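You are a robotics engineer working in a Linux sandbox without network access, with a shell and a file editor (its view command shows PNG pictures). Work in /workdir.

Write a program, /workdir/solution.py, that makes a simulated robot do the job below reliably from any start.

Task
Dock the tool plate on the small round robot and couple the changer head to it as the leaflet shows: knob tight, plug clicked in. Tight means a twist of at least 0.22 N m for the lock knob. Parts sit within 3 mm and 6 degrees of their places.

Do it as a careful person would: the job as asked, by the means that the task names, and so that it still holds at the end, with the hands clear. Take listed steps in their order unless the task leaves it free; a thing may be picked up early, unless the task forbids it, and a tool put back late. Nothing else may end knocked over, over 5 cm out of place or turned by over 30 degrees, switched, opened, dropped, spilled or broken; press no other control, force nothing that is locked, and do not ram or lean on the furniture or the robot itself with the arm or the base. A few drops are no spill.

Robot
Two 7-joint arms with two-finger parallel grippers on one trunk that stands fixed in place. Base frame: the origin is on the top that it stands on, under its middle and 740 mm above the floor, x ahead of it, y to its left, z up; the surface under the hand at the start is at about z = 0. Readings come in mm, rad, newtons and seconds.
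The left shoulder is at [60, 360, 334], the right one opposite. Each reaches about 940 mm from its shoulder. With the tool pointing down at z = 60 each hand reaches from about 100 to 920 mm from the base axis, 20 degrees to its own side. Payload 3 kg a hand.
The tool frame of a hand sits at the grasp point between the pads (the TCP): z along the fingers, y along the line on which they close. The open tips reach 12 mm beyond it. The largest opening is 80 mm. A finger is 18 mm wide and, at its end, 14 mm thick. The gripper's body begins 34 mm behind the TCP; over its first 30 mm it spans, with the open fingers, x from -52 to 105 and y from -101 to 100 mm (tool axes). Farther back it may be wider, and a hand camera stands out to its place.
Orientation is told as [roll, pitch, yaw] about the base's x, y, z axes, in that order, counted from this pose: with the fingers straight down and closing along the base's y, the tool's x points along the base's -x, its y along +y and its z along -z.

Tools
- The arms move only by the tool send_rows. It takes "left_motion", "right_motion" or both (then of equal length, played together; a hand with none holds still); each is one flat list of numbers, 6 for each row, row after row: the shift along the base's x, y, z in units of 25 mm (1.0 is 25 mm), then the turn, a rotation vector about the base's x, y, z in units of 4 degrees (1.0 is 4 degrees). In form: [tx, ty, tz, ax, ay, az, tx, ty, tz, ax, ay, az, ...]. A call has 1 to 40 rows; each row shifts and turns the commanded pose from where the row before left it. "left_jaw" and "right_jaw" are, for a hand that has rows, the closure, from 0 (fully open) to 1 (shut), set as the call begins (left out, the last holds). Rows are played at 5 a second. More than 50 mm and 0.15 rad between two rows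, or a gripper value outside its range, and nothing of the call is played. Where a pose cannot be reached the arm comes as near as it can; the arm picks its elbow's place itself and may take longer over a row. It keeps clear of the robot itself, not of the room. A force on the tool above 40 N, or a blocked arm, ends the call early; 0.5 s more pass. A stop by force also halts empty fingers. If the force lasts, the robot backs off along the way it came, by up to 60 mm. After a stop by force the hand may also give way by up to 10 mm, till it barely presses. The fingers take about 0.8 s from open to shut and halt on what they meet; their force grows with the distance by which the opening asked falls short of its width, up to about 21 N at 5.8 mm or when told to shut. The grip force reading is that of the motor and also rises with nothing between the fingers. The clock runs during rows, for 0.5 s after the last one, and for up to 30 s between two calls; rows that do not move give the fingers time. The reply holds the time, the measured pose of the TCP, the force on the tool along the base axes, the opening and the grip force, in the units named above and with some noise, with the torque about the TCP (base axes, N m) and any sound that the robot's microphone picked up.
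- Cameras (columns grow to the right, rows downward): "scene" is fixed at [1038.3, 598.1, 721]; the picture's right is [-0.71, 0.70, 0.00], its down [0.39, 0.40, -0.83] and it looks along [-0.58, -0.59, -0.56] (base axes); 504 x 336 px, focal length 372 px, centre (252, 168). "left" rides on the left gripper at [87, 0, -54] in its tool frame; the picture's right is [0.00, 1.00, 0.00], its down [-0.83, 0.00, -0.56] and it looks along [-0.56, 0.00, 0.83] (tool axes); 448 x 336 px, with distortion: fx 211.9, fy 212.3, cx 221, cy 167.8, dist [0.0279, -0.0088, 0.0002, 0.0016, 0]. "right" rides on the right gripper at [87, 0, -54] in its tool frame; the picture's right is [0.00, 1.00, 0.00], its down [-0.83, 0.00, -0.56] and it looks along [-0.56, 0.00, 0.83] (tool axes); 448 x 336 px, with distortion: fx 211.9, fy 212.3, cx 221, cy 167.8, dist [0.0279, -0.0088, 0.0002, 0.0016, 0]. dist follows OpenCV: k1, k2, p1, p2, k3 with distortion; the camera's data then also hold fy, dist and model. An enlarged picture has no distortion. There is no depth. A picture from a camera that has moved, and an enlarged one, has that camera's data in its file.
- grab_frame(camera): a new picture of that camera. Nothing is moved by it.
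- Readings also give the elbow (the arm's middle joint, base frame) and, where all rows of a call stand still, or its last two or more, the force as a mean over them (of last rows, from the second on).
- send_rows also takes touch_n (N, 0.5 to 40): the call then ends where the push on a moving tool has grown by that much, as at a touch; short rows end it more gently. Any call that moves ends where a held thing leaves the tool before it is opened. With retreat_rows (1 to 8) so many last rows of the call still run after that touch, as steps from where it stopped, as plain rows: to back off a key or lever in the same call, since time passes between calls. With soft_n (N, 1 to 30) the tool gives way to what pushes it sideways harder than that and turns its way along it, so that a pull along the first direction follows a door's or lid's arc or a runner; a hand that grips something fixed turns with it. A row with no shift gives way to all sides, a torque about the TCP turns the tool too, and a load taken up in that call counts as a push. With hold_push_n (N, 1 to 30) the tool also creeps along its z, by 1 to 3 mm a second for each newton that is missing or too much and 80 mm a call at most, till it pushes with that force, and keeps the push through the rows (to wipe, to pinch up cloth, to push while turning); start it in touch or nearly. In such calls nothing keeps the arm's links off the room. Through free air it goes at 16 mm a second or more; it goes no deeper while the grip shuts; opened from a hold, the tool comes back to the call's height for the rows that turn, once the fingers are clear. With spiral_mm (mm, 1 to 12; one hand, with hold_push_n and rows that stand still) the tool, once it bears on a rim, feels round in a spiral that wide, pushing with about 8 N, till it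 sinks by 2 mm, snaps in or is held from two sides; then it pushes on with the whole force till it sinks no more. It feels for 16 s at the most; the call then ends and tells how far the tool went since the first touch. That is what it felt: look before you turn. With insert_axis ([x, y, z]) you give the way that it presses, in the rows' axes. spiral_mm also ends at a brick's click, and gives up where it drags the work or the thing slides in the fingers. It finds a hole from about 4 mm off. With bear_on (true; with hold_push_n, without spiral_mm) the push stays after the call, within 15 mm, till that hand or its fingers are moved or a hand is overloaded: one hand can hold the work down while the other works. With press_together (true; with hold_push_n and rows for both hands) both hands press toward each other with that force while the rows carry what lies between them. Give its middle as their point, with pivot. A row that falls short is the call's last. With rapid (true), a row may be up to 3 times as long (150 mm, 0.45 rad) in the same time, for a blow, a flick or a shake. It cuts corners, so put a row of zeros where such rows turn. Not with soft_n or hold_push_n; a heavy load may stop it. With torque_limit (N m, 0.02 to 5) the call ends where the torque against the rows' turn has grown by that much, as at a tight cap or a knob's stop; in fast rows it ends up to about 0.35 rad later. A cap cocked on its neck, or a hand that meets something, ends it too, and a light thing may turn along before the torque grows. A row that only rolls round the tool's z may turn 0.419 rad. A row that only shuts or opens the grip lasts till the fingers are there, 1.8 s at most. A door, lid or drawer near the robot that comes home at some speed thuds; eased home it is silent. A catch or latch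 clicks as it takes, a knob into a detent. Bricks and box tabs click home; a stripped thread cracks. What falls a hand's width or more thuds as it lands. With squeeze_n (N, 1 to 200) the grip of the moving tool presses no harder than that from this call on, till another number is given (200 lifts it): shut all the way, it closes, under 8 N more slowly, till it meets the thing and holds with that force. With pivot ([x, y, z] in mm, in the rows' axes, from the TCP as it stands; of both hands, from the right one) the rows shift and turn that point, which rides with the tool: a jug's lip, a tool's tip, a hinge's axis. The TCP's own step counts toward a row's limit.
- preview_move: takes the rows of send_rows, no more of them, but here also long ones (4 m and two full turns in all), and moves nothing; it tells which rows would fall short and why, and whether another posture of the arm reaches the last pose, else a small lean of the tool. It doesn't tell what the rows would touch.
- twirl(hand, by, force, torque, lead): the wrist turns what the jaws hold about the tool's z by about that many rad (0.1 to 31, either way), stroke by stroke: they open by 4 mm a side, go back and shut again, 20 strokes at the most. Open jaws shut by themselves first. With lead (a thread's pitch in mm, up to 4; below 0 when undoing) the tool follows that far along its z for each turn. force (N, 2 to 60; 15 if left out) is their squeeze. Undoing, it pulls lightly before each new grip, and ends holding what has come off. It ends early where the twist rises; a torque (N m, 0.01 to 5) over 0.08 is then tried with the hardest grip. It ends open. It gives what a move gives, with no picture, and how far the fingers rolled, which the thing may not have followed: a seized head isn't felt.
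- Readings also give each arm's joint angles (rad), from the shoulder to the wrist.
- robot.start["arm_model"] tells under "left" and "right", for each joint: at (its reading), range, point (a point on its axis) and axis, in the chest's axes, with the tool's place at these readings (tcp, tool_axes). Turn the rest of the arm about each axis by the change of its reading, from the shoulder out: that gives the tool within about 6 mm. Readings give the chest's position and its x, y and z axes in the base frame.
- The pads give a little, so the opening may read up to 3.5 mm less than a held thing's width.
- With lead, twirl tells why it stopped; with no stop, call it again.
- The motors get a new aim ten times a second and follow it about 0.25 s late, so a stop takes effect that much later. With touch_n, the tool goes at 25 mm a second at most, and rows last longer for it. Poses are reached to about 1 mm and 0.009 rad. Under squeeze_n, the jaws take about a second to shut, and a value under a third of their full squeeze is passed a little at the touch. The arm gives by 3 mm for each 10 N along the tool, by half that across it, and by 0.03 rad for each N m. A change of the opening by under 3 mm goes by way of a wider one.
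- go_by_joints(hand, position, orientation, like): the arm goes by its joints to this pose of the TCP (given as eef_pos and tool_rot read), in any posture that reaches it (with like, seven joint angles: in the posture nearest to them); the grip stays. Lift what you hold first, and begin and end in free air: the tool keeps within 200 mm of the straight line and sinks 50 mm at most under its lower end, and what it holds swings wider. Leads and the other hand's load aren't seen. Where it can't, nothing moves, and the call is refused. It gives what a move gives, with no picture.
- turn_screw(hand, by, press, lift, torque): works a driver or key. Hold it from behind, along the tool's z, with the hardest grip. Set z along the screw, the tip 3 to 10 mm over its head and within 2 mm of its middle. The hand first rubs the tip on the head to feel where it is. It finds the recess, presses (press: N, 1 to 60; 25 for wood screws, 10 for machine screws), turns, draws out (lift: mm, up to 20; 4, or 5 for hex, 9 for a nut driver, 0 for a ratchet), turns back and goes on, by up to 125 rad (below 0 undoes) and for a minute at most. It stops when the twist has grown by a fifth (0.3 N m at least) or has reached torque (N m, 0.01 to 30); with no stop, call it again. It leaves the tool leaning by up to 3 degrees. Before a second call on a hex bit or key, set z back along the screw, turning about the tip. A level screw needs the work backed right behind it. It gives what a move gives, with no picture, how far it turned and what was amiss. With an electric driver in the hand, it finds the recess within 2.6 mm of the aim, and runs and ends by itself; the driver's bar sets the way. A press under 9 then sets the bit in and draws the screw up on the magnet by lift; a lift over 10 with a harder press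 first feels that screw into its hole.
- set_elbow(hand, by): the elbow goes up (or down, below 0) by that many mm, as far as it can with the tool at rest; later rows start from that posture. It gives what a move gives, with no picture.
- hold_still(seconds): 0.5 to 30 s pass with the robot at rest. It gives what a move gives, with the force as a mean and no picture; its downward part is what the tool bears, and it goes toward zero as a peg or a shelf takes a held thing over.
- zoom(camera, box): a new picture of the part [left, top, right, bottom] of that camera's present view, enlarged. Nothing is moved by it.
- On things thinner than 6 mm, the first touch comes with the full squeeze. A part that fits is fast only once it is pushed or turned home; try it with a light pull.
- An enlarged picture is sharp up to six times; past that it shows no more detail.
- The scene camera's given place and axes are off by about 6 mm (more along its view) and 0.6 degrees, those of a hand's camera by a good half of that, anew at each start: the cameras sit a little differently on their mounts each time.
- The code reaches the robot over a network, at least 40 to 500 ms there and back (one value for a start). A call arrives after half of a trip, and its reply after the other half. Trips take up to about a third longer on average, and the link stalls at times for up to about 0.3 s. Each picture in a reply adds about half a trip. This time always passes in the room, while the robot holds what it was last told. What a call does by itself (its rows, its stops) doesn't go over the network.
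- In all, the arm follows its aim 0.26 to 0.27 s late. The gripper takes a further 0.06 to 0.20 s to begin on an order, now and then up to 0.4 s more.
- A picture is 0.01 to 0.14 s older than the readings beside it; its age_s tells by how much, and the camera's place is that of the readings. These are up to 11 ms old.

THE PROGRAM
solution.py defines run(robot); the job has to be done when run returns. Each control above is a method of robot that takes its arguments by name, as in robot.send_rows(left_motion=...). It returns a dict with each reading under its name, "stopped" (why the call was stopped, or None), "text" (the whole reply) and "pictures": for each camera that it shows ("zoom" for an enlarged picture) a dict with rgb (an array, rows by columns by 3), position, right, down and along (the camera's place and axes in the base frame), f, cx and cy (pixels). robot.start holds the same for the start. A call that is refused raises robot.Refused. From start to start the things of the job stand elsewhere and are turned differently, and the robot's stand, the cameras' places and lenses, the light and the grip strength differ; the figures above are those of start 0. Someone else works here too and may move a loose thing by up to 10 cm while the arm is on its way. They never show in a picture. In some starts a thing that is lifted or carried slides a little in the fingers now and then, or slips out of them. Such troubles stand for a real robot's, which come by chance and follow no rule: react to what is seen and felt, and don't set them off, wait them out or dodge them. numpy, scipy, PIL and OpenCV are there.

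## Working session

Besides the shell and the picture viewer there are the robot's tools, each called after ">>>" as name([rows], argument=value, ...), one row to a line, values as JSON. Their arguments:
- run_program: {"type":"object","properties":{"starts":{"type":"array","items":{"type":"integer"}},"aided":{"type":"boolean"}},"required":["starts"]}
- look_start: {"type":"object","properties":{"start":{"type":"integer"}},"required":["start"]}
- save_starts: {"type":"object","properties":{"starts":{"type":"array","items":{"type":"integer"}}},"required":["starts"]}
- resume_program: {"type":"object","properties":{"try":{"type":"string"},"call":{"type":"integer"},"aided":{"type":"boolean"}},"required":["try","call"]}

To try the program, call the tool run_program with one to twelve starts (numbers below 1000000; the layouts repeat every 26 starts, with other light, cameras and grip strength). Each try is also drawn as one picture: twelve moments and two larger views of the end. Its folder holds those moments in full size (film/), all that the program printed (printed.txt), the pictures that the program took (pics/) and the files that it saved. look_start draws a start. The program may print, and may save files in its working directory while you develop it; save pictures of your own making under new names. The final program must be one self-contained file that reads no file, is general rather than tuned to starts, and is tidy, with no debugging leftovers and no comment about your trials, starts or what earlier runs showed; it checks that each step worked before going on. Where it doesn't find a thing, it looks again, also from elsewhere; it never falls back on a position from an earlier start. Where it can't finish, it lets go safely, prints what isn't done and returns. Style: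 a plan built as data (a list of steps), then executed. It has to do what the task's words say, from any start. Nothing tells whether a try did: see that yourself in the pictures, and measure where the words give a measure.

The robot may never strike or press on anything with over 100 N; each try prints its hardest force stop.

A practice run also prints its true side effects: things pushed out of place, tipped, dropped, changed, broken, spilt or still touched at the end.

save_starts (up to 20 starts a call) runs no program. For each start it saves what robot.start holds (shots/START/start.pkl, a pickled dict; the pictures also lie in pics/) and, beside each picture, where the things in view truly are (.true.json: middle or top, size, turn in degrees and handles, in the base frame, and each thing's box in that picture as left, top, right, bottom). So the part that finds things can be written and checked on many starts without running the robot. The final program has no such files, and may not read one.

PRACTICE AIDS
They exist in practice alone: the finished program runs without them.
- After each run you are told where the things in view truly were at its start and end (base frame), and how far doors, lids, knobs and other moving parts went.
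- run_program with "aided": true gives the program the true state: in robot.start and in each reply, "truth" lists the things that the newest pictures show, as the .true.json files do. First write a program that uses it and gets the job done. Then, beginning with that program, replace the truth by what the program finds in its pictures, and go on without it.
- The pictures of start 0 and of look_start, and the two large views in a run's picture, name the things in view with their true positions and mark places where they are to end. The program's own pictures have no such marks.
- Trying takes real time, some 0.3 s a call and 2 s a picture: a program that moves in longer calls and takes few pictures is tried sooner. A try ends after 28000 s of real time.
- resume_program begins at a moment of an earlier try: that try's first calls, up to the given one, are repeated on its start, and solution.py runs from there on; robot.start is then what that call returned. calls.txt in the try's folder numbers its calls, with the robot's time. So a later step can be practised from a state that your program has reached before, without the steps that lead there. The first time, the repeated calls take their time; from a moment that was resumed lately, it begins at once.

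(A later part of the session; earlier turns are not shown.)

```bash
cd /workdir && ls && wc -l src/*.py && cat build.sh && cat src/1_geometry.py src/2_shapes.py
```

```text
build.sh
dev
main.py
mont.py
pics
runs
shots
solution.py
src
src_012
src_013
src_015
src_016
src_017
src_022
start0
tr.sh
v
  118 src/1_geometry.py
  214 src/2_shapes.py
  472 src/3_vision.py
  232 src/4_arm.py
  375 src/5_plan.py
  627 src/6_job.py
 2038 total
#!/bin/bash
cd /workdir; cat src/*.py > main.py
if [ "$1" = final ]; then cp main.py solution.py; else cat main.py dev/wrap.py $1 > solution.py; fi
python3 -c "exec(open('main.py').read())" && wc -l main.py
"""Dock the tool plate on the round robot and couple the changer head to it.

Lengths are in mm and angles in degrees, in the robot's base frame, unless a name says otherwise.
A pose is a 4 x 4 matrix. A hand's state is (x, y, z, yaw, pitch): its fingers always close level.
"""
import copy
import itertools
from dataclasses import dataclass, field, replace
from functools import lru_cache

import cv2
import numpy as np
from numpy.lib.stride_tricks import sliding_window_view
from scipy.ndimage import gaussian_filter1d
from scipy.optimize import least_squares
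from scipy.sparse.csgraph import dijkstra
from scipy.spatial import ConvexHull, KDTree
from scipy.spatial.distance import cdist
from scipy.spatial.transform import Rotation


class Trouble(Exception):
    """Something did not work out; the step may be tried again."""
    weight = 1


class DeadEnd(Trouble):
    """Every way was tried, so that trying again is less likely to help."""
    weight = 4


def ask(robot, control, **arguments):
    try:
        return getattr(robot, control)(**arguments)
    except robot.Refused as refusal:
        raise Trouble(f"{control} was refused: {refusal}") from refusal


# ------------------------------------------------------------------------------------ geometry

UP = np.array([0.0, 0.0, 1.0])
TOOL_DOWN = np.diag([-1.0, 1.0, -1.0, 1.0])


def pose(place=(0, 0, 0), yaw=0.0, pitch=0.0, roll=0.0):
    matrix = np.eye(4)
    matrix[:3, :3] = Rotation.from_euler("xyz", [roll, pitch, yaw], degrees=True).as_matrix()
    matrix[:3, 3] = place
    return matrix


def tool_poses(states):
    """The tool's poses for an array of hand states."""
    states = np.reshape(states, (-1, 5))
    matrices = np.tile(np.eye(4), (len(states), 1, 1))
    matrices[:, :3, :3] = Rotation.from_euler("yz", states[:, [4, 3]], degrees=True).as_matrix()
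    matrices[:, :3, 3] = states[:, :3]
    return matrices @ TOOL_DOWN


def state_of(tool):
    """The hand state nearest to a pose of the tool."""
    turn = (tool @ TOOL_DOWN)[:3, :3]
    angles = np.degrees([np.arctan2(-turn[0, 1], turn[1, 1]), np.arctan2(-turn[2, 0], turn[2, 2])])
    return np.r_[tool[:3, 3], angles]


def nudge(offsets):
    """A small motion, given as a shift and a rotation vector."""
    matrix = np.eye(4)
    matrix[:3, :3] = cv2.Rodrigues(np.radians(offsets[3:]))[0]
    matrix[:3, 3] = offsets[:3]
    return matrix


def inverse(matrix):
    return np.linalg.inv(matrix)


def moved(matrix, points):
    return np.asarray(points, float) @ matrix[:3, :3].T + matrix[:3, 3]


def length(vectors):
    return np.linalg.norm(vectors, axis=-1)


def unit(vectors):
    return vectors / np.maximum(length(vectors), 1e-9)[..., None]


def heading(vector):
    return np.degrees(np.arctan2(vector[..., 1], vector[..., 0]))


def direction(yaw):
    return np.array([np.cos(np.radians(yaw)), np.sin(np.radians(yaw)), 0.0])


def wrapped(angle):
    return (angle + 180) % 360 - 180


def angle_between(first, second):
    return float(np.degrees(np.arccos(np.clip(first @ second, -1, 1))))


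def hull_of(*groups):
    """The corners of the least convex area that holds some groups of flat points."""
    points = np.vstack(groups).astype(np.float32)
    return cv2.convexHull(points)[:, 0] if len(points) else points


def thinned(points, step):
    """Indices of about one point for each cube of the given size."""
    return np.unique(np.floor(points / step + 0.37).astype(int), axis=0, return_index=True)[1]


# -------------------------------------------------------------------------------------- shapes

CAMERA_IN_TOOL = np.array([[0, -0.827, -0.562, 87], [1, 0, 0, 0], [0, -0.562, 0.827, -54], [0, 0, 0, 1]])


class Solid:
    """A convex piece of one colour."""

    def __init__(self, colour, *corners):
        self.colour = colour
        self.hull = ConvexHull(np.vstack(corners))
        self.corners = self.hull.points[self.hull.vertices]
        self.planes = np.unique(self.hull.equations.round(4) + 0.0, axis=0)

    def edges(self, step):
        """Rows of: a point on an edge, the edge's direction, the normals of its two faces."""
        hull, rows = self.hull, []
        for face, others in enumerate(hull.neighbors):
            for other in others[others > face]:
                first, second = hull.equations[[face, other], :3]
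                if first @ second < 0.99999:
                    a, b = hull.points[np.intersect1d(hull.simplices[face], hull.simplices[other])]
                    count = max(1, round(length(b - a) / step))
                    rows += [np.r_[a + (b - a) * (i + 0.5) / count, unit(b - a), first, second]
                             for i in range(count)]
        return np.array(rows)

    def faces(self, step):
        """Rows of: a point on the surface, the normal there."""
        rows = []
        for (a, b, c), plane in zip(self.hull.points[self.hull.simplices], self.hull.equations):
            count = int(2 * max(length(b - a), length(c - a)) / step) + 1
            u, v = (np.mgrid[:count, :count].reshape(2, -1, 1) + 1 / 3) / count
            points = (a + u * (b - a) + v * (c - a))[(u + v)[:, 0] < 1]
            rows.append(np.c_[points, np.tile(plane[:3], (len(points), 1))])
        rows = np.vstack(rows)
        return rows[thinned(rows[:, :3], step)]

    def distance(self, points):
        """How far points lie outside: exact over a face, too small beside an edge."""
        return (points @ self.planes[:, :3].T + self.planes[:, 3]).max(-1)

    def hides(self, points, eye):
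        height = points @ self.planes[:, :3].T + self.planes[:, 3] + 0.3
        climb = (eye - points) @ self.planes[:, :3].T
        crossing = -height / np.where(np.abs(climb) < 1e-9, 1e-9, climb)
        enter = np.where(climb < 0, crossing, 0).max(1)
        return enter < np.where(climb >= 0, crossing, 1).min(1)


@dataclass
class Mark:
    """A ring on a top face or, with no inner radius, a rim such as the mouth of a hole."""
    centre: tuple
    outer: float
    inner: float = 0.0
    colour: str = ""


class Shape:
    """A thing's solids and marks, with points on its edges and faces. Its foot is at z = 0.

    Solids given as bulk take up room, but are too rough to be matched with pictures.
    """

    def __init__(self, solids, marks=(), step=2.5, bulk=()):
        self.solids, self.marks = [*solids, *bulk], marks
        self.corners = np.vstack([solid.corners for solid in self.solids])
        low, high = self.corners.min(0), self.corners.max(0)
        self.size, self.middle = high - low, (low + high) / 2
        self.radius = length(self.corners - self.middle).max()
        edges, faces, colours = [solid.edges(step) for solid in solids], [], []
        for solid in solids:
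            rows = solid.faces(step)
            for mark in marks:
                rows = rows[length(rows[:, :3] - mark.centre) > mark.outer + 1]
            faces.append(rows)
            colours += [solid.colour] * len(rows)
        for mark in marks:
            out, up = circle(1, 0, 28), np.tile(UP, (28, 1))
            edges += [np.c_[mark.centre + radius * out, np.cross(up, out), up, up]
                      for radius in (mark.inner, mark.outer) if radius]
            if mark.colour:
                faces.append(np.c_[mark.centre + (mark.inner + mark.outer) / 2 * out, up])
                colours += [mark.colour] * 28
        self.edges, self.faces, self.colours = np.vstack(edges), np.vstack(faces), np.array(colours)
        skin = np.vstack([self.corners, self.edges[:, :3], self.faces[:, :3]]
                         + [solid.faces(step)[:, :3] for solid in bulk])
        self.skin = skin[thinned(skin, max(step, 4))]

    def distance(self, points):
        return np.min([solid.distance(points) for solid in self.solids], axis=0)

    def hides(self, points, eye):
        hidden = length(np.cross(unit(points - eye), self.middle - eye)) < self.radius
        if hidden.any():
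            hidden[hidden] = np.any([solid.hides(points[hidden], eye) for solid in self.solids], axis=0)
        return hidden


def circle(radius, z, count=32):
    return np.array([radius * direction(360 * i / count) + z * UP for i in range(count)])


def box(x, y, z):
    return np.array(list(itertools.product(x, y, z)), float)


def turned(colour, *profile, count=32):
    """A round solid from pairs of radius and height."""
    return Solid(colour, *[circle(radius, z, count) for radius, z in profile])


def oval(colour, radius, half_width, height):
    """A disc with two flat sides."""
    limit = np.degrees(np.arcsin(half_width / radius))
    rim = np.array([side * radius * direction(a) for a in np.linspace(-limit, limit, 13) for side in (1, -1)])
    return Solid(colour, rim, rim + height * UP)


def rest_post(colour, spigot, pin):
    return Shape([turned(colour, (spigot - 1.2, 0), (spigot, 1.5), (spigot, 12)),
                  turned(colour, (10, 12), (10, 36)),
                  turned(colour, (pin, 36), (pin, 45), (pin - 1.5, 49))])


@lru_cache(None)
def hand_shape(opening, with_camera=True):
    """The gripper, in the tool's frame."""
    gap = opening / 2
    fingers = [Solid("", box((-9, 9), (side * gap, side * (gap + 14)), (-8, 12)),
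                     box((-10.5, 10.5), (side * (gap + 13), side * (gap + 28)), (-34,))) for side in (1, -1)]
    palm = Solid("", box((-19, 19), (-101, 101), (-34,)), box((-32, 32), (-103, 103), (-85, -160)))
    sensor = Solid("", box((-52, -20), (-16, 16), (-78, -42)))
    camera = Solid("", moved(CAMERA_IN_TOOL, box((-13, 13), (-13, 13), (-25, 0))))
    stalk = Solid("", box((88,), (-6, 6), (-76, -62)), box((28,), (-6, 6), (-96, -80)))
    return Shape(fingers + [palm, sensor] + [camera, stalk] * with_camera, step=12)


ROUND_PARTS = ("blue post", "orange post", "pin", "knob", "plug")
FLAT_TOPS = {"round robot": 100, "holder": 18, "plate": 140, "head": 166}
PIN_HOLES = [(-20, 15), (20, 15)]
RINGS = [Mark((-38, 0, 100), 14.95, 12, "blue ink"), Mark((38, 0, 100), 14.95, 12, "orange ink")]
DRUM = [turned("grey", (118, 88), (118, 100), count=72), turned("", (126, 10), (126, 45), (118, 86), count=72)]
SHAPES = {
    "drum": Shape(DRUM, step=10),
    "round robot": Shape([], [Mark((0, 0, 100), 118), *RINGS], step=10, bulk=DRUM),
    "blue post": rest_post("blue", 6, 5),
    "orange post": rest_post("orange", 5, 3.5),
    "plate": Shape(
        [oval("gold", 51.6, 26.8, 16), turned("", (3.8, 16), (3.8, 54), count=16)],
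        [Mark((-38, 0, 16), 8.4, 6.7, "not gold"), Mark((38, 0, 16), 8.4, 6.7)]
        + [Mark((*hole, 16), 7.3) for hole in PIN_HOLES], step=3),
    "pin": Shape([turned("steel", (5, 0), (6, 1), (6, 30), (3.5, 36))], step=1.5),
    "head": Shape(
        [oval("grey", 45.8, 26.7, 26), Solid("blue", box((-75.5, -45), (-16.8, 16.8), (0, 21.5))),
         Solid("black", box((45.7, 81.8), (-17.8, 17.8), (0, 26)))],
        [Mark((0, 0, 26), 5.5), Mark((64, 0, 26), 7.3)] + [Mark((*hole, 26), 7.3) for hole in PIN_HOLES], step=3,
        bulk=[Solid("", box((-87, -75), (-13, 13), (6, 16)))]),
    "knob": Shape([turned("red", (17.2, 0), (16.7, 18))], [Mark((0, 0, 18), 6.4, 4.4)]),
    "plug": Shape([turned("", (5.5, 0), (6, 1), (6, 10)), turned("", (9, 10), (9, 20.1)),
                   turned("green", (8.9, 20.1), (8.9, 37.1), (5.8, 43.2))]),
    "holder": Shape([Solid("white", box((-75, 75), (-50, 50), (0, 18)))], step=8),
    "leaflet": Shape([Solid("white", box((-210, 210), (-95, -93), (0,)), box((-210, 210), (52, 54), (265,)))], step=14,
                     bulk=[Solid("", box((-208, 208), (-90, 96), (0,)), box((-208, 208), (54,), (260,)))]),
    "mast": Shape([turned("", (55, 0), (55, 50)), Solid("", box((-130, 70), (-35, 35), (50, 115))),
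                   Solid("", circle(22, 115, 12), circle(22, 800, 12) - (165, 0, 0))], step=14),
    "arm base": Shape([turned("", (80, 0), (70, 400)),
                       Solid("", box((-155, 35), (-100, 100), (0, 20)), box((-155, 0), (-75, 75), (110,)))], step=20),
}


@dataclass
class Thing:
    """A shape at a pose."""
    name: str
    pose: np.ndarray
    shape: Shape = None
    score: float = 0.0

    def __post_init__(self):
        self.shape = self.shape or SHAPES[self.name]

    @property
    def middle(self):
        return moved(self.pose, self.shape.middle)

    @property
    def skin(self):
        return moved(self.pose, self.shape.skin)

    def at(self, new_pose):
        return Thing(self.name, new_pose, self.shape, self.score)

    def distance(self, points):
        return self.shape.distance(moved(inverse(self.pose), points))

    def hides(self, points, eye):
        back = inverse(self.pose)
        return self.shape.hides(moved(back, points), moved(back, eye))


def by_score(thing):
    return thing.score


def best_first(things):
    return sorted(things, key=by_score, reverse=True)


def upright(thing):
    return thing.pose[2, 2] > 0.95
```

```bash
cd /workdir && cat src/4_arm.py
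```

```text
# ---------------------------------------------------------------------------------------- arms

UPPER_ARM, FOREARM = slice(0, 5), slice(5, 15)
LINK_RADII = [62] * 10 + [70, 80] + [55] * 3
HAND_BALLS = np.array([[0, 0, -20, 55], [0, 62, -70, 50], [0, -62, -70, 50], [90, 0, -65, 30]])
BALL_RADII = np.r_[LINK_RADII, HAND_BALLS[:, 3]]
GIVE_PER_NEWTON = 0.3


class Arm:
    """One arm with its hand and camera: what it can reach, where it is, and its motions."""

    def __init__(self, robot, side, readings):
        self.robot, self.side, self.readings = robot, side, readings
        self.camera = Camera(robot, side)
        model, chest = robot.start["arm_model"][side], np.eye(4)
        chest[:3] = np.c_[np.transpose(readings["chest axes"]), readings["chest position"]]
        self.zero, self.limits = np.array(model["at"]), np.array(model["range"])
        self.points, self.axes = moved(chest, model["point"]), unit(np.array(model["axis"]) @ chest[:3, :3].T)
        self.tool_at_zero = np.eye(4)
        self.tool_at_zero[:3] = chest[:3] @ np.r_[np.c_[np.transpose(model["tool_axes"]), model["tcp"]], [[0, 0, 0, 1]]]
        self.twists = np.zeros((7, 4, 4))
        self.twists[:, :3, :3] = np.cross(np.eye(3), self.axes[:, None])
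        self.twists[:, :3, 3] = np.cross(self.points, self.axes)
        self.shoulder = self.points[0]
        self.roll_sign = np.sign(self.chain(self.zero[None])[1][0, 6] @ -self.tool_at_zero[:3, 2])
        self.aim, self.clicked = self.tool, False

    # What the readings tell.

    @property
    def tool(self):
        roll, pitch, yaw = np.degrees(self.readings[self.side + "_tool_rot"])
        return pose(self.readings[self.side + "_eef_pos"] + self.camera.bias, yaw, pitch, roll) @ TOOL_DOWN

    @property
    def joints(self):
        return np.array(self.readings[self.side + "_joint angles"])

    @property
    def state(self):
        return self.unwound(state_of(self.tool), self.joints[6])

    @property
    def opening(self):
        return self.readings[self.side + "_gripper_width"]

    # Kinematics.

    def azimuth(self, states):
        return heading(states[..., :2] - self.shoulder[:2])

    def unwound(self, states, wrist=None):
        """The same states, with the yaw that lies nearest to the wrist's angle (or its mid range)."""
        states = np.array(states, float)
        wrist = self.limits[6].mean() if wrist is None else wrist
        near = self.azimuth(states) + self.roll_sign * np.degrees(wrist)
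        states[..., 3] = near + wrapped(states[..., 3] - near)
        return states

    def easy_yaw(self):
        """The yaw nearest to the present one that leaves the wrist room to turn either way."""
        wrist = np.clip(self.joints[6], *(self.limits[6] + (0.7, -0.7)))
        return self.state[3] + self.roll_sign * np.degrees(wrist - self.joints[6])

    def chain(self, joints):
        """For rows of joint angles: a point on each joint's axis, the axes, and the tool's pose."""
        change = (joints - self.zero)[..., None, None]
        links = np.eye(4) + np.sin(change) * self.twists + (1 - np.cos(change)) * (self.twists @ self.twists)
        for joint in range(1, 7):
            links[:, joint] = links[:, joint - 1] @ links[:, joint]
        points, axes = ((links[..., :3, :3] @ vectors[..., None])[..., 0] for vectors in (self.points, self.axes))
        return points + links[..., :3, 3], axes, links[:, 6] @ self.tool_at_zero

    def joint_step(self, joints, goals, scale, freedom, damping):
        """A least change of the joints toward some poses of the tool, and how far off those are."""
        points, axes, tools = self.chain(joints)
        twist = Rotation.from_matrix(goals[:, :3, :3] @ tools[:, :3, :3].transpose(0, 2, 1)).as_rotvec()
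        error = np.c_[(goals[:, :3, 3] - tools[:, :3, 3]) / scale, twist]
        jacobian = np.concatenate([np.cross(axes, tools[:, None, :3, 3] - points) / scale, axes], 2) * freedom[:, None]
        gain = np.linalg.solve(jacobian.transpose(0, 2, 1) @ jacobian + damping * np.eye(6), error[..., None])
        step = (jacobian @ gain)[..., 0] * freedom
        return step / np.maximum(1, 2 * np.abs(step).max(1, keepdims=True)), length(error)

    def solve(self, states):
        """Joint angles for hand states, elbow up, and whether each state is reached."""
        goals, joints = tool_poses(states), np.tile([0, 0.2, 0, 2.0, 0, 0.9, 0], (len(states), 1))
        joints[:, 0] = np.radians(self.azimuth(states)) * np.sign(self.axes[0, 2])
        joints[:, 6] = np.radians(states[:, 3] - self.azimuth(states)) * self.roll_sign
        for _ in range(24):
            joints = np.clip(joints, self.limits[:, 0], self.limits[:, 1])
            step, error = self.joint_step(joints, goals, 300, np.array([1, 1, 0.15, 1, 1, 1, 1]), 0.002)
            joints = joints + step
        return joints, error < 0.005

    def track(self, states):
        """The joint angles that the arm will pass through: it moves its joints as little as it can."""
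        joints, result = self.joints[None], []
        for goal in tool_poses(states):
            for _ in range(3):
                joints = joints + self.joint_step(joints, goal[None], 1000, np.ones(7), 1e-5)[0]
            result.append(joints[0])
        return np.array(result)

    def balls(self, joints):
        """Centres of balls (see BALL_RADII) that fill the links and the hand."""
        points, axes, tools = self.chain(np.reshape(joints, (-1, 7)))

        def housing(joint, reach):
            return [points[:, joint] + side * reach * axes[:, joint] for side in (1, -1)]

        def link(joint):
            return [points[:, joint] + (points[:, joint + 1] - points[:, joint]) * share for share in (0.25, 0.5, 0.75)]

        centres = housing(1, 68) + link(1) + housing(3, 58) + housing(5, 62) + link(3)
        in_tool = [(0, 0, -260), (0, 0, -205), (0, 0, -150), *HAND_BALLS[:, :3]]
        return np.stack(centres + [tools[:, :3, :3] @ point + tools[:, :3, 3] for point in np.array(in_tool)], 1)

    def postures(self, states):
        return self.balls(self.solve(np.array(states, float))[0])

    def silhouette(self, inset=0):
        """Points round the arm as it stands now."""
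        balls = zip(self.balls(self.joints)[0], BALL_RADII)
        return np.vstack([centre + circle(radius - inset, 0, 12) for centre, radius in balls])

    # Motions.

    def call(self, control, **arguments):
        reply = ask(self.robot, control, **arguments)
        self.readings.update(reply)
        sounds = str(reply.get("heard"))
        self.clicked = (self.clicked or "snap" in sounds or "click" in sounds) and "pop" not in sounds
        return reply

    def rows(self, states):
        """The rows that take the commanded pose through these states."""
        poses = np.r_[self.aim[None], tool_poses(states)]
        twists = Rotation.from_matrix(poses[1:, :3, :3] @ poses[:-1, :3, :3].transpose(0, 2, 1)).as_rotvec()
        return np.c_[np.diff(poses[:, :3, 3], axis=0) / 25, np.degrees(twists) / 4].ravel().tolist()

    def trust_readings(self, share):
        """Bring the remembered command closer to the measured pose."""
        gap = inverse(self.aim) @ self.tool
        twist = Rotation.from_matrix(gap[:3, :3]).as_rotvec(degrees=True)
        self.aim = self.aim @ nudge(share * np.r_[gap[:3, 3], twist])

    def play(self, states, opening=None, **options):
        """Send one row for each state. Returns the last reply."""
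        if opening is not None:
            options[self.side + "_jaw"] = float(np.clip(1 - opening / 80, 0, 1))
        for first in range(0, len(states), 40):
            part = states[first:first + 40]
            reply = self.call("send_rows", **{self.side + "_motion": self.rows(part)}, **options)
            self.aim = tool_poses(part[-1])[0]
            astray = length(self.aim[:3, 3] - self.tool[:3, 3]) > 8
            self.trust_readings(1.0 if reply["stopped"] or astray or "hold_push_n" in options else 0.3)
            if reply["stopped"] or astray:
                break
        return reply

    @property
    def commanded(self):
        return self.unwound(state_of(self.aim), self.joints[6])

    def glide(self, goal, step=30.0, **options):
        """Go straight to a state nearby."""
        start, goal = self.commanded, np.array(goal, float)
        goal[3] = start[3] + wrapped(goal[3] - start[3])
        return self.play(spaced([start, goal], step)[1:], **options)

    def shift(self, offset, step=30.0, **options):
        return self.glide(self.commanded + np.r_[offset, 0, 0], step, **options)

    def settle(self, goal, tolerance=0.5):
        """Go to a state nearby and work off the error that remains across the table."""
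        for _ in range(5):
            self.glide(goal, 12)
            if length(self.state[:2] - goal[:2]) < tolerance:
                break
            self.trust_readings(0.7)

    def ease_off(self):
        """Rise by as much as the arm has given, till the hand no longer presses down."""
        for _ in range(4):
            push = self.readings[self.side + "_force"][2]
            if push < 3:
                break
            self.shift(GIVE_PER_NEWTON * push * UP, 3)
        self.trust_readings(1.0)

    def set_opening(self, opening):
        return self.play([self.commanded] * 3, opening)

    def lift_elbow(self):
        self.call("set_elbow", hand=self.side, by=80)
        self.trust_readings(0.3)

    def can_play(self, states):
        """Whether the robot itself expects to reach all of these states."""
        states = states[np.unique(np.linspace(0, len(states) - 1, 38).astype(int))]
        return "fall short" not in ask(self.robot, "preview_move", **{self.side + "_motion": self.rows(states)})["text"]

    def set_bias(self, bias):
        """Shift what this arm reads, so that both arms agree on where things are."""
        self.camera.bias = self.camera.bias + bias
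        self.aim = pose(bias) @ self.aim

    # Pictures.

    def look_at_pixel(self, pixel, zoom):
        return self.camera.take(pixel, zoom, Thing("hand", self.tool, hand_shape(round(self.opening), False)))

    def look(self, point=None, radius=None):
        """The camera's whole picture, or one enlarged to show that radius round a point."""
        if point is None:
            return self.look_at_pixel(None, 1)
        local = moved(inverse(self.tool @ CAMERA_IN_TOOL), point)
        pixel = self.camera.centre + self.camera.focal * local[:2] / local[2]
        return self.look_at_pixel(pixel, self.camera.size[1] / 2 / (self.camera.focal * radius / local[2]))


def spaced(states, step):
    """States along straight lines through the given ones, at most `step` mm and a like angle apart."""
    result = [np.array(states[0], float)]
    for start, end in zip(states, states[1:]):
        change = np.subtract(end, start)
        count = int(np.ceil(max(length(change[:3]) / step, length(change[3:]) / min(7.5, step / 2), 1e-6)))
        result += [start + change * (i + 1) / count for i in range(count)]
    return np.array(result)
```

```bash
cd /workdir && cat src/5_plan.py
```

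```text
# ------------------------------------------------------------------------------------ planning

@dataclass(frozen=True)
class Grip:
    """A way to hold a part: its width there, and how far above its foot the fingertips end.

    A rough grip closes on a lying part at some skew. It serves only to move the part to where there is more room.
    """
    width: float
    tips: float
    any_yaw: bool = True
    cost: float = 0
    rough: bool = False
    skew: float = 0

    @property
    def opening(self):
        return self.width + 20


GRIPS = {
    "blue post": [Grip(20, 16), Grip(10, 38.5, cost=25)],
    "orange post": [Grip(20, 16), Grip(7, 38.5, cost=25)],
    "plate": [Grip(8, 24), Grip(54, 9.5, any_yaw=False, cost=15)],
    "pin": [Grip(12, 15.5)],
    "head": [Grip(54, 4, any_yaw=False)],
    "knob": [Grip(35, 3)],
    "plug": [Grip(18, 15)],
}
YAWS = np.arange(0, 360, 15)
PITCH_TIERS = ((0,), (15, -15, 25, -25), (5, -5, 10, -10, 30, -30, 36, -36, 43, 50))
FINGER_TIP = np.array([9, 0, 12])
HOVER = 55
DETOUR = 90
OVERHANG = 15
ARM_GAP = 35


@dataclass(order=True)
class Choice:
    """A hand state for an arm, with what goes with it."""
    cost: float
    arm: Arm = field(compare=False)
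    state: np.ndarray = field(compare=False)
    grip: Grip = field(default=None, compare=False)
    direct: bool = field(default=True, compare=False)
    shift: np.ndarray = field(default=None, compare=False)
    slack: np.ndarray = field(default=None, compare=False)


def ranked(costs, arm, states, **details):
    return sorted(Choice(cost, arm, state, **details) for cost, state in zip(costs, states) if np.isfinite(cost))


def raised(states, height):
    return np.asarray(states, float) + [0, 0, height, 0, 0]


def in_hand(part, tool):
    """The part as it lies in the tool's frame. A round part is spun about its axis to face the fingers."""
    held = inverse(tool) @ part.pose
    if part.name in ROUND_PARTS:
        across = unit(np.cross((0, 1, 0) if abs(held[1, 2]) < 0.98 else UP, held[:3, 2]))
        held[:3, :2] = np.c_[across, np.cross(held[:3, 2], across)]
    return part.at(held)


def lean(held):
    """The angle between a held part's axis and the hand's."""
    return angle_between(held.pose[:3, 2], -UP)


def grips_on(part):
    if upright(part):
        return GRIPS[part.name]
    rough = [Grip(np.ptp(part.shape.corners @ pose(roll=skew)[:3, 1]), part.shape.middle[2], rough=True, skew=skew,
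                  cost=DETOUR + 20) for skew in range(-75, 91, 15)]
    return GRIPS[part.name][:1] + rough


def grasp_states(part, grip, pitches):
    """Hand states from which the fingers close on a part, and nothing else of the hand touches it."""
    axis = part.pose[:3, 2]
    if grip.any_yaw and upright(part):
        yaws = YAWS
    else:
        yaws = heading(axis if grip.any_yaw else part.pose[:3, 0]) + grip.skew + np.array([0, 180])
    states = np.array([[0, 0, 0, yaw, pitch] for yaw in yaws for pitch in pitches], float)
    turns = tool_poses(states)[:, :3, :3]
    along, down = (np.abs(vector @ turns) @ FINGER_TIP for vector in (axis, UP))
    states[:, :3] = part.middle if grip.rough else moved(part.pose, (grip.tips + along)[:, None] * UP)
    states[:, 2] = np.maximum(states[:, 2], part.skin[:, 2].min() + down + 2)
    gaps = hand_shape(round(grip.opening)).distance((part.skin - states[:, None, :3]) @ turns).min(1)
    if not grip.rough:
        return states[(gaps > 2) & (-turns[:, :, 2] @ axis > -0.02)]
    aside = direction(yaws[0]) * min(np.ptp(part.skin @ direction(yaws[0])) / 2 - 4, 11)
    return np.vstack([states[gaps > 2] + np.r_[side * aside, 0, 0] for side in (0, 1, -1)])


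class World:
    """What stands where, and which hand states and paths keep clear of it."""

    def __init__(self, arms):
        self.arms, self.things, self.failures = arms, {}, []
        self.fixtures = [Thing("mast", pose())] + [Thing("arm base", pose(arm.shoulder * (1, 1, 0))) for arm in arms]
        self.table = self.known_free = np.zeros((0, 2))
        self.note_free(np.vstack([arm.silhouette() for arm in arms] + [thing.skin for thing in self.fixtures]))

    def others(self, *skip):
        return [thing for key, thing in self.things.items() if key not in skip] + self.fixtures

    def skins(self, *skip):
        return np.vstack([thing.skin for thing in self.others(*skip)])

    def note_free(self, points):
        """No wall stands between points that lie inside the room."""
        self.known_free = hull_of(self.known_free, points[:, :2])

    def beyond(self, points, *areas):
        """How far points lie outside the outline of some areas."""
        sides = ConvexHull(np.vstack(areas)).equations
        return (points[..., :2] @ sides[:, :2].T + sides[:, 2]).max(-1)

    def overhang(self, balls):
        """How far postures reach past the table's edge, where a wall may stand."""
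        return np.maximum((self.beyond(balls, self.table, self.known_free) + BALL_RADII).max(1), 0)

    @staticmethod
    def link_gaps(arm, balls, points):
        """For each posture, how far the forearm stays from points other than those of its own base."""
        foreign = KDTree(points[length(points[:, :2] - arm.shoulder[:2]) > 190], balanced_tree=False)
        return (foreign.query(balls[:, FOREARM], distance_upper_bound=130)[0] - BALL_RADII[FOREARM]).min(1)

    def rate(self, arm, states, opening, skip=(), held=None, margin=2.5, most_overhang=np.inf):
        """A cost for each hand state: infinite if out of reach or closer to something than the margin."""
        joints, reached = arm.solve(states)
        slack = np.minimum(joints - arm.limits[:, 0], arm.limits[:, 1] - joints) - [0, 0, 0, 0.04, 0, 0, 0.06]
        slack = np.c_[slack, joints[:, 3] - 0.5]
        balls, tools, hand = arm.balls(joints), tool_poses(states), hand_shape(round(opening))
        overhang = self.overhang(balls)
        other_shoulder = (length(balls - arm.shoulder * (1, -1, 1)) - BALL_RADII).min(1)
        cost = 30 * np.maximum(0.35 - slack, 0).sum(1) + 0.4 * overhang + 0.004 * np.maximum(190 - other_shoulder, 0) ** 2
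        cost[~reached | (slack.min(1) < 0.03) | (overhang > most_overhang)] = np.inf
        points = self.skins(*skip)
        link_gaps, margins = self.link_gaps(arm, balls, points), np.broadcast_to(margin, len(states))
        for i in np.flatnonzero(np.isfinite(cost)):
            back, tool = inverse(tools[i]), tools[i]
            near = moved(back, points[length(points - moved(tool, (0, 0, -60))) < 175])
            gap = min(hand.distance(near).min(initial=50), link_gaps[i],
                      (hand.distance(moved(back, balls[i, UPPER_ARM])) - BALL_RADII[UPPER_ARM]).min())
            if held is not None:
                gap = min(gap, held.distance(near).min(initial=50), moved(tool, held.skin)[:, 2].min())
            floor = moved(tool, hand.corners)[:, 2].min()
            cost[i] += np.inf if gap < margins[i] or floor < 1.2 else 0.03 * max(25 - gap, 0) ** 2
        return cost

    def rate_descent(self, arm, states, opening, skip=(), margin=2.5):
        """As rate, for states that are entered from straight above. Those like one that failed cost more."""
        cost = self.rate(arm, states, opening, skip, margin=margin)
        usable = np.isfinite(cost)
        if usable.any():
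            cost[usable] += 0.5 * self.rate(arm, raised(states[usable], HOVER), opening, skip)
        for failure in self.failures:
            alike = (np.abs(states - failure.state) < (20, 20, 20, 35, 8)).all(1)
            cost += 50 * alike * (failure.arm is arm)
        return cost

    def effort(self, arm, states, active):
        """A small cost for the way to these states, for waking the other arm, and for crowding it."""
        change, crossing = states - arm.state, np.maximum(-np.sign(arm.shoulder[1]) * states[:, 1], 0)
        return 0.004 * length(change[:, :3]) + 0.012 * np.abs(change[:, 3]) + 8 * (arm is not active) + 0.07 * crossing

    def hidden_share(self, points, state, skip=()):
        """The share of some points that other things hide from the camera."""
        eye = (tool_poses(state)[0] @ CAMERA_IN_TOOL)[:3, 3]
        return np.any([thing.hides(points, eye) for thing in self.others(*skip)], axis=0).mean()

    def placings(self, arm, key, held, grip, seat, margin=2.5):
        """Ways to put a held part at a pose, the cheapest first."""
        tools = [seat @ pose(yaw=yaw) @ inverse(held.pose) for yaw in (YAWS if held.name in ROUND_PARTS else [0])]
        states = [state_of(tool) for tool in tools if abs(tool[2, 1]) < 0.15 and tool[2, 2] < -0.3]
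        if not states:
            return []
        states = arm.unwound(states)
        off_centre = np.abs(states[:, 3] - arm.azimuth(states) - arm.roll_sign * np.degrees(arm.limits[6].mean()))
        return ranked(self.rate_descent(arm, states, grip.width + 12, [key], margin) + 0.015 * off_centre, arm, states)

    def grasps(self, key, seat, active, most_lean=90):
        """Ways to grip a part, counting what it then costs to seat it or to set it down in between."""
        part, choices, endings = self.things[key], [], {}
        spots = part.skin[::len(part.skin) // 20 + 1]
        for pitches in PITCH_TIERS:
            for grip, arm in itertools.product(grips_on(part), self.arms):
                states = arm.unwound(grasp_states(part, grip, pitches))
                if not len(states) or (choices and min(choices).cost < grip.cost + 15):
                    continue
                cost = self.rate_descent(arm, states, grip.opening, [key]) + grip.cost
                cost += self.effort(arm, states, active) + 0.45 * np.abs(states[:, 4]) * upright(part)
                if grip.rough:
                    cost += 0.5 * length(states[:, :2] - part.middle[:2])
                    choices += ranked(cost, arm, states, grip=grip, direct=False)[:3]
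                    continue
                for choice in ranked(cost, arm, states, grip=grip)[:12]:
                    held = in_hand(part, tool_poses(choice.state)[0])
                    kind = (arm.side, grip, *(held.pose[:3, :3].round(1).ravel() + 0.0))
                    if kind not in endings:
                        placings = self.placings(arm, key, held, grip, seat) if lean(held) < most_lean else []
                        endings[kind] = placings[0].cost if placings else np.inf
                    choice.direct = endings[kind] < DETOUR
                    choice.cost += 0.1 * lean(held) + min(endings[kind], DETOUR)
                    choice.cost += sum(20 * self.hidden_share(spots, raised(choice.state, z), [key]) for z in (0, HOVER))
                    choices.append(choice)
            if choices and min(choices).cost < 30:
                break
        return sorted(choices)

    def free_places(self, key):
        """Poses on the open table at which a part could be set down: standing before lying, the roomiest first."""
        part, centre = self.things[key], self.things["round robot"].pose[:3, 3]
        places = np.array([centre * (1, 1, 0) + radius * direction(yaw) for radius in (230, 290, 350) for yaw in YAWS])
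        room = np.minimum(KDTree(self.skins(key)[:, :2]).query(places[:, :2])[0], -self.beyond(places, self.table))
        awkward = np.min([np.abs(length(places - arm.shoulder * (1, 1, 0)) - 520) for arm in self.arms], axis=0)
        order = np.argsort(0.05 * length(places - part.pose[:3, 3]) + 0.1 * awkward - np.minimum(room, 130))
        places = [places[i] for i in order if room[i] > part.shape.radius + 25][:8]
        rests = [rest_poses(part.name, False)[::10], [] if upright(part) else rest_poses(part.name, True)[::5]]
        return [pose(place) @ rest for group in rests for place in places for rest in group]

    def with_thing(self, key, thing):
        """A copy of the world in which one thing stands elsewhere."""
        world = copy.copy(self)
        world.things = {**self.things, key: thing}
        return world

    def pushes(self, key, seat, active):
        """Ways to slide a flat part, with shut fingers, to where it can be gripped."""
        part, points, choices = self.things[key], self.skins(key), []
        for forward in np.array([(0, 1, 0), (0, -1, 0), (-1, 0, 0)]) @ part.pose[:3, :3].T:
            ends = []
            for distance in (35, 55, 80, 110, 140):
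                there = part.at(pose(distance * forward) @ part.pose)
                if there.distance(points).min() < min(12, part.distance(points).min() - 2) or not self.bears(there):
                    break
                grasps = self.with_thing(key, there).grasps(key, seat, active)
                ends += [(grasp.cost + 0.1 * distance, distance) for grasp in grasps[:1]]
            behind = part.middle + ((part.skin - part.middle) @ forward).min() * forward
            for arm, gap in itertools.product(self.arms if ends else (), (17, 23, 30)):
                states = arm.unwound([[*(behind - gap * forward), heading(forward) + yaw, pitch]
                                      for yaw in (0, 90, 180, 270) for pitch in range(-28, 50, 7)])
                states[:, 2] = part.skin[:, 2].min() + np.abs(tool_poses(states)[:, 2, :3]) @ FINGER_TIP + 3
                cost = self.rate_descent(arm, states, 0) + self.effort(arm, states, active) + 0.2 * np.abs(states[:, 4])
                states, cost = states[np.isfinite(cost)], cost[np.isfinite(cost)]
                for end_cost, distance in sorted(ends)[:3] if len(states) else ():
                    shift = (distance + gap - 14) * forward
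                    way_cost = np.max([self.rate_descent(arm, states + np.r_[share * shift, 0, 0], 0, [key])
                                       for share in (0.33, 0.67, 1)], axis=0)
                    choices += ranked(cost + way_cost + end_cost, arm, states, shift=shift, slack=(gap - 12) * forward)
        return sorted(choices)

    def bears(self, thing):
        """Whether a thing is well inside the edge of the table, or of the round robot if it is up there."""
        if thing.skin[:, 2].min() > 50:
            return length((thing.skin - self.things["round robot"].middle)[:, :2]).max() < 105
        return self.beyond(thing.skin, self.table).max() < -30

    def viewpoints(self, arms, active, target, distance, skip=(), yaws=YAWS[::2], pitches=(0, -15, 20)):
        """Hand states from which the camera sees a point unhindered, above and beside the fingers."""
        choices, spots = [], target + circle(25, 8, 6)
        for arm in arms:
            states = np.array([[0, 0, 0, yaw, pitch] for yaw in yaws for pitch in pitches], float)
            cameras = tool_poses(states) @ CAMERA_IN_TOOL
            states[:, :3] = target - distance * cameras[:, :3, :3] @ unit(np.array([0, -0.25, 1])) - cameras[:, :3, 3]
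            states = arm.unwound(states)
            cost = self.rate(arm, states, 80, margin=20, most_overhang=OVERHANG)
            for choice in ranked(cost + self.effort(arm, states, active) + 0.15 * np.abs(states[:, 4]), arm, states):
                choice.cost += 60 * self.hidden_share(spots, choice.state, skip)
                choices.append(choice)
        return sorted(choices)

    def routes(self, arm, goal, opening, skip=(), held=None):
        """Clear paths to a state, one state for each row. Tight or winding ones only if there are no others."""
        start, goal, found = arm.commanded, np.array(goal, float), []
        most_overhang = self.overhang(arm.postures([start, goal])).max() + OVERHANG

        def costs(states, margin=9):
            from_ends = np.minimum(length(states[:, :2] - start[:2]), length(states[:, :2] - goal[:2]))
            return self.rate(arm, states, opening, skip, held, np.minimum(1 + from_ends / 3, margin), most_overhang)

        for paths, margin in ((self.plain_paths(arm, start, goal), 22), (self.plain_paths(arm, start, goal), 9),
                              (self.winding_paths(start, goal, costs), 9)):
            for path in paths:
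                states = spaced(path, 35 if held or margin < 22 else 45)[1:]
                cost = costs(states, margin)
                if np.isfinite(cost).all():
                    found.append((cost.max() + 0.3 * len(states), states))
                    if cost.max() < max(cost[0], cost[-1]) + 4 or len(found) > 5:
                        break
            if found:
                break
        return [states for _, states in sorted(found, key=lambda pair: pair[0])]

    def plain_paths(self, arm, start, goal):
        """Straight there, or up, across and down."""
        yield [start, goal]
        for height, eased in itertools.product((max(start[2], goal[2]), 170, 240, 320, 410), (False, True)):
            if height >= max(start[2], goal[2]) - (60 if height > 400 else 0):
                ends = [self.eased(arm, state) if eased else state.copy() for state in (start, goal)]
                ends[0][2] = ends[1][2] = height
                yield [start, *ends, goal]
                yield [start, *self.arc(arm, *ends), goal]

    @staticmethod
    def winding_paths(start, goal, costs):
        """The shortest clear path through a web of states picked at random, if there is one."""
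        chance = np.random.default_rng(0)
        scatter = chance.normal(size=(900, 5)) * chance.uniform(0.2, 1.5, (900, 1)) * (90, 90, 130, 40, 15)
        scatter[:, 2] = np.abs(scatter[:, 2])
        nodes = np.vstack([start, goal, start + chance.uniform(-0.4, 1.4, (900, 1)).clip(0, 1) * (goal - start) + scatter])
        cost = np.r_[0, 0, costs(nodes[2:])]
        nodes, cost = nodes[np.isfinite(cost)], cost[np.isfinite(cost)]
        links = length((nodes[:, None] - nodes) / (35, 35, 35, 12, 7)) ** 1.3 * (20 + cost[:, None] + cost)
        for _ in range(40):
            before, chain = dijkstra(links, indices=1, return_predecessors=True)[1], [0]
            while before[chain[-1]] >= 0:
                chain.append(before[chain[-1]])
            if chain[-1] != 1:
                return
            legs = [spaced(nodes[[a, b]], 35)[1:] for a, b in zip(chain, chain[1:])]
            blocked = np.repeat(np.arange(len(legs)), [len(leg) for leg in legs])[np.isinf(costs(np.vstack(legs)))]
            if not len(blocked):
                yield nodes[chain]
                return
            for leg in blocked:
                links[chain[leg], chain[leg + 1]] = links[chain[leg + 1], chain[leg]] = 0

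    def rows_on_course(self, arm, states):
        """How many rows of a path the arm can play before its elbow strays toward a thing or a possible wall."""
        planned, actual, points = arm.postures(states), arm.balls(arm.track(states)), self.skins()
        astray = self.overhang(actual) > np.maximum(self.overhang(planned) + 5, OVERHANG)
        astray |= self.link_gaps(arm, actual, points) < np.minimum(self.link_gaps(arm, planned, points) - 5, 15)
        return np.r_[astray, True].argmax()

    @staticmethod
    def eased(arm, state):
        """A state in the same direction from the shoulder, at a comfortable reach."""
        reach = np.clip(length(state[:2] - arm.shoulder[:2]), 390, 660)
        return np.r_[(arm.shoulder + reach * direction(arm.azimuth(state)))[:2], state[2:4], 0]

    @staticmethod
    def arc(arm, start, end):
        """States from one to another, swinging round the shoulder."""
        polar = [np.r_[length(state[:2] - arm.shoulder[:2]), arm.azimuth(state), state[2:]] for state in (start, end)]
        return [np.r_[(arm.shoulder + each[0] * direction(each[1]))[:2], each[2:]] for each in np.linspace(*polar, 5)]

    @staticmethod
    def gap_between(first_balls, second_balls):
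        """For each posture of the first arm, its least distance from any posture of the second."""
        others, radii = second_balls.reshape(-1, 3), np.tile(BALL_RADII, len(second_balls))
        return np.array([((cdist(balls, others) - radii).min(1) - BALL_RADII).min() for balls in first_balls])

    def parkings(self, arm, needed, wanted, least_gap):
        """States in which an idle arm leaves room for postures that the other one needs, and may want later."""
        states = np.array([[*(arm.shoulder + reach * direction(azimuth))[:2], z, azimuth + twist, 0]
                           for reach in (290, 380, 480, 580) for azimuth in range(-90, 91, 10) for z in (330, 470)
                           for twist in (0, 90, -90)])
        balls = arm.postures(states)
        gap = self.gap_between(balls, needed)
        states, balls, gap = (values[gap > least_gap] for values in (states, balls, gap))
        if not len(states):
            return []
        cost = self.rate(arm, states, arm.opening, margin=25, most_overhang=OVERHANG) + self.effort(arm, states, arm)
        cost += 0.15 * np.maximum(130 - gap, 0) + 0.5 * np.maximum(40 - gap, 0)
        cost += 0.15 * np.maximum(130 - self.gap_between(balls, wanted), 0)
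        return ranked(cost, arm, states)
```

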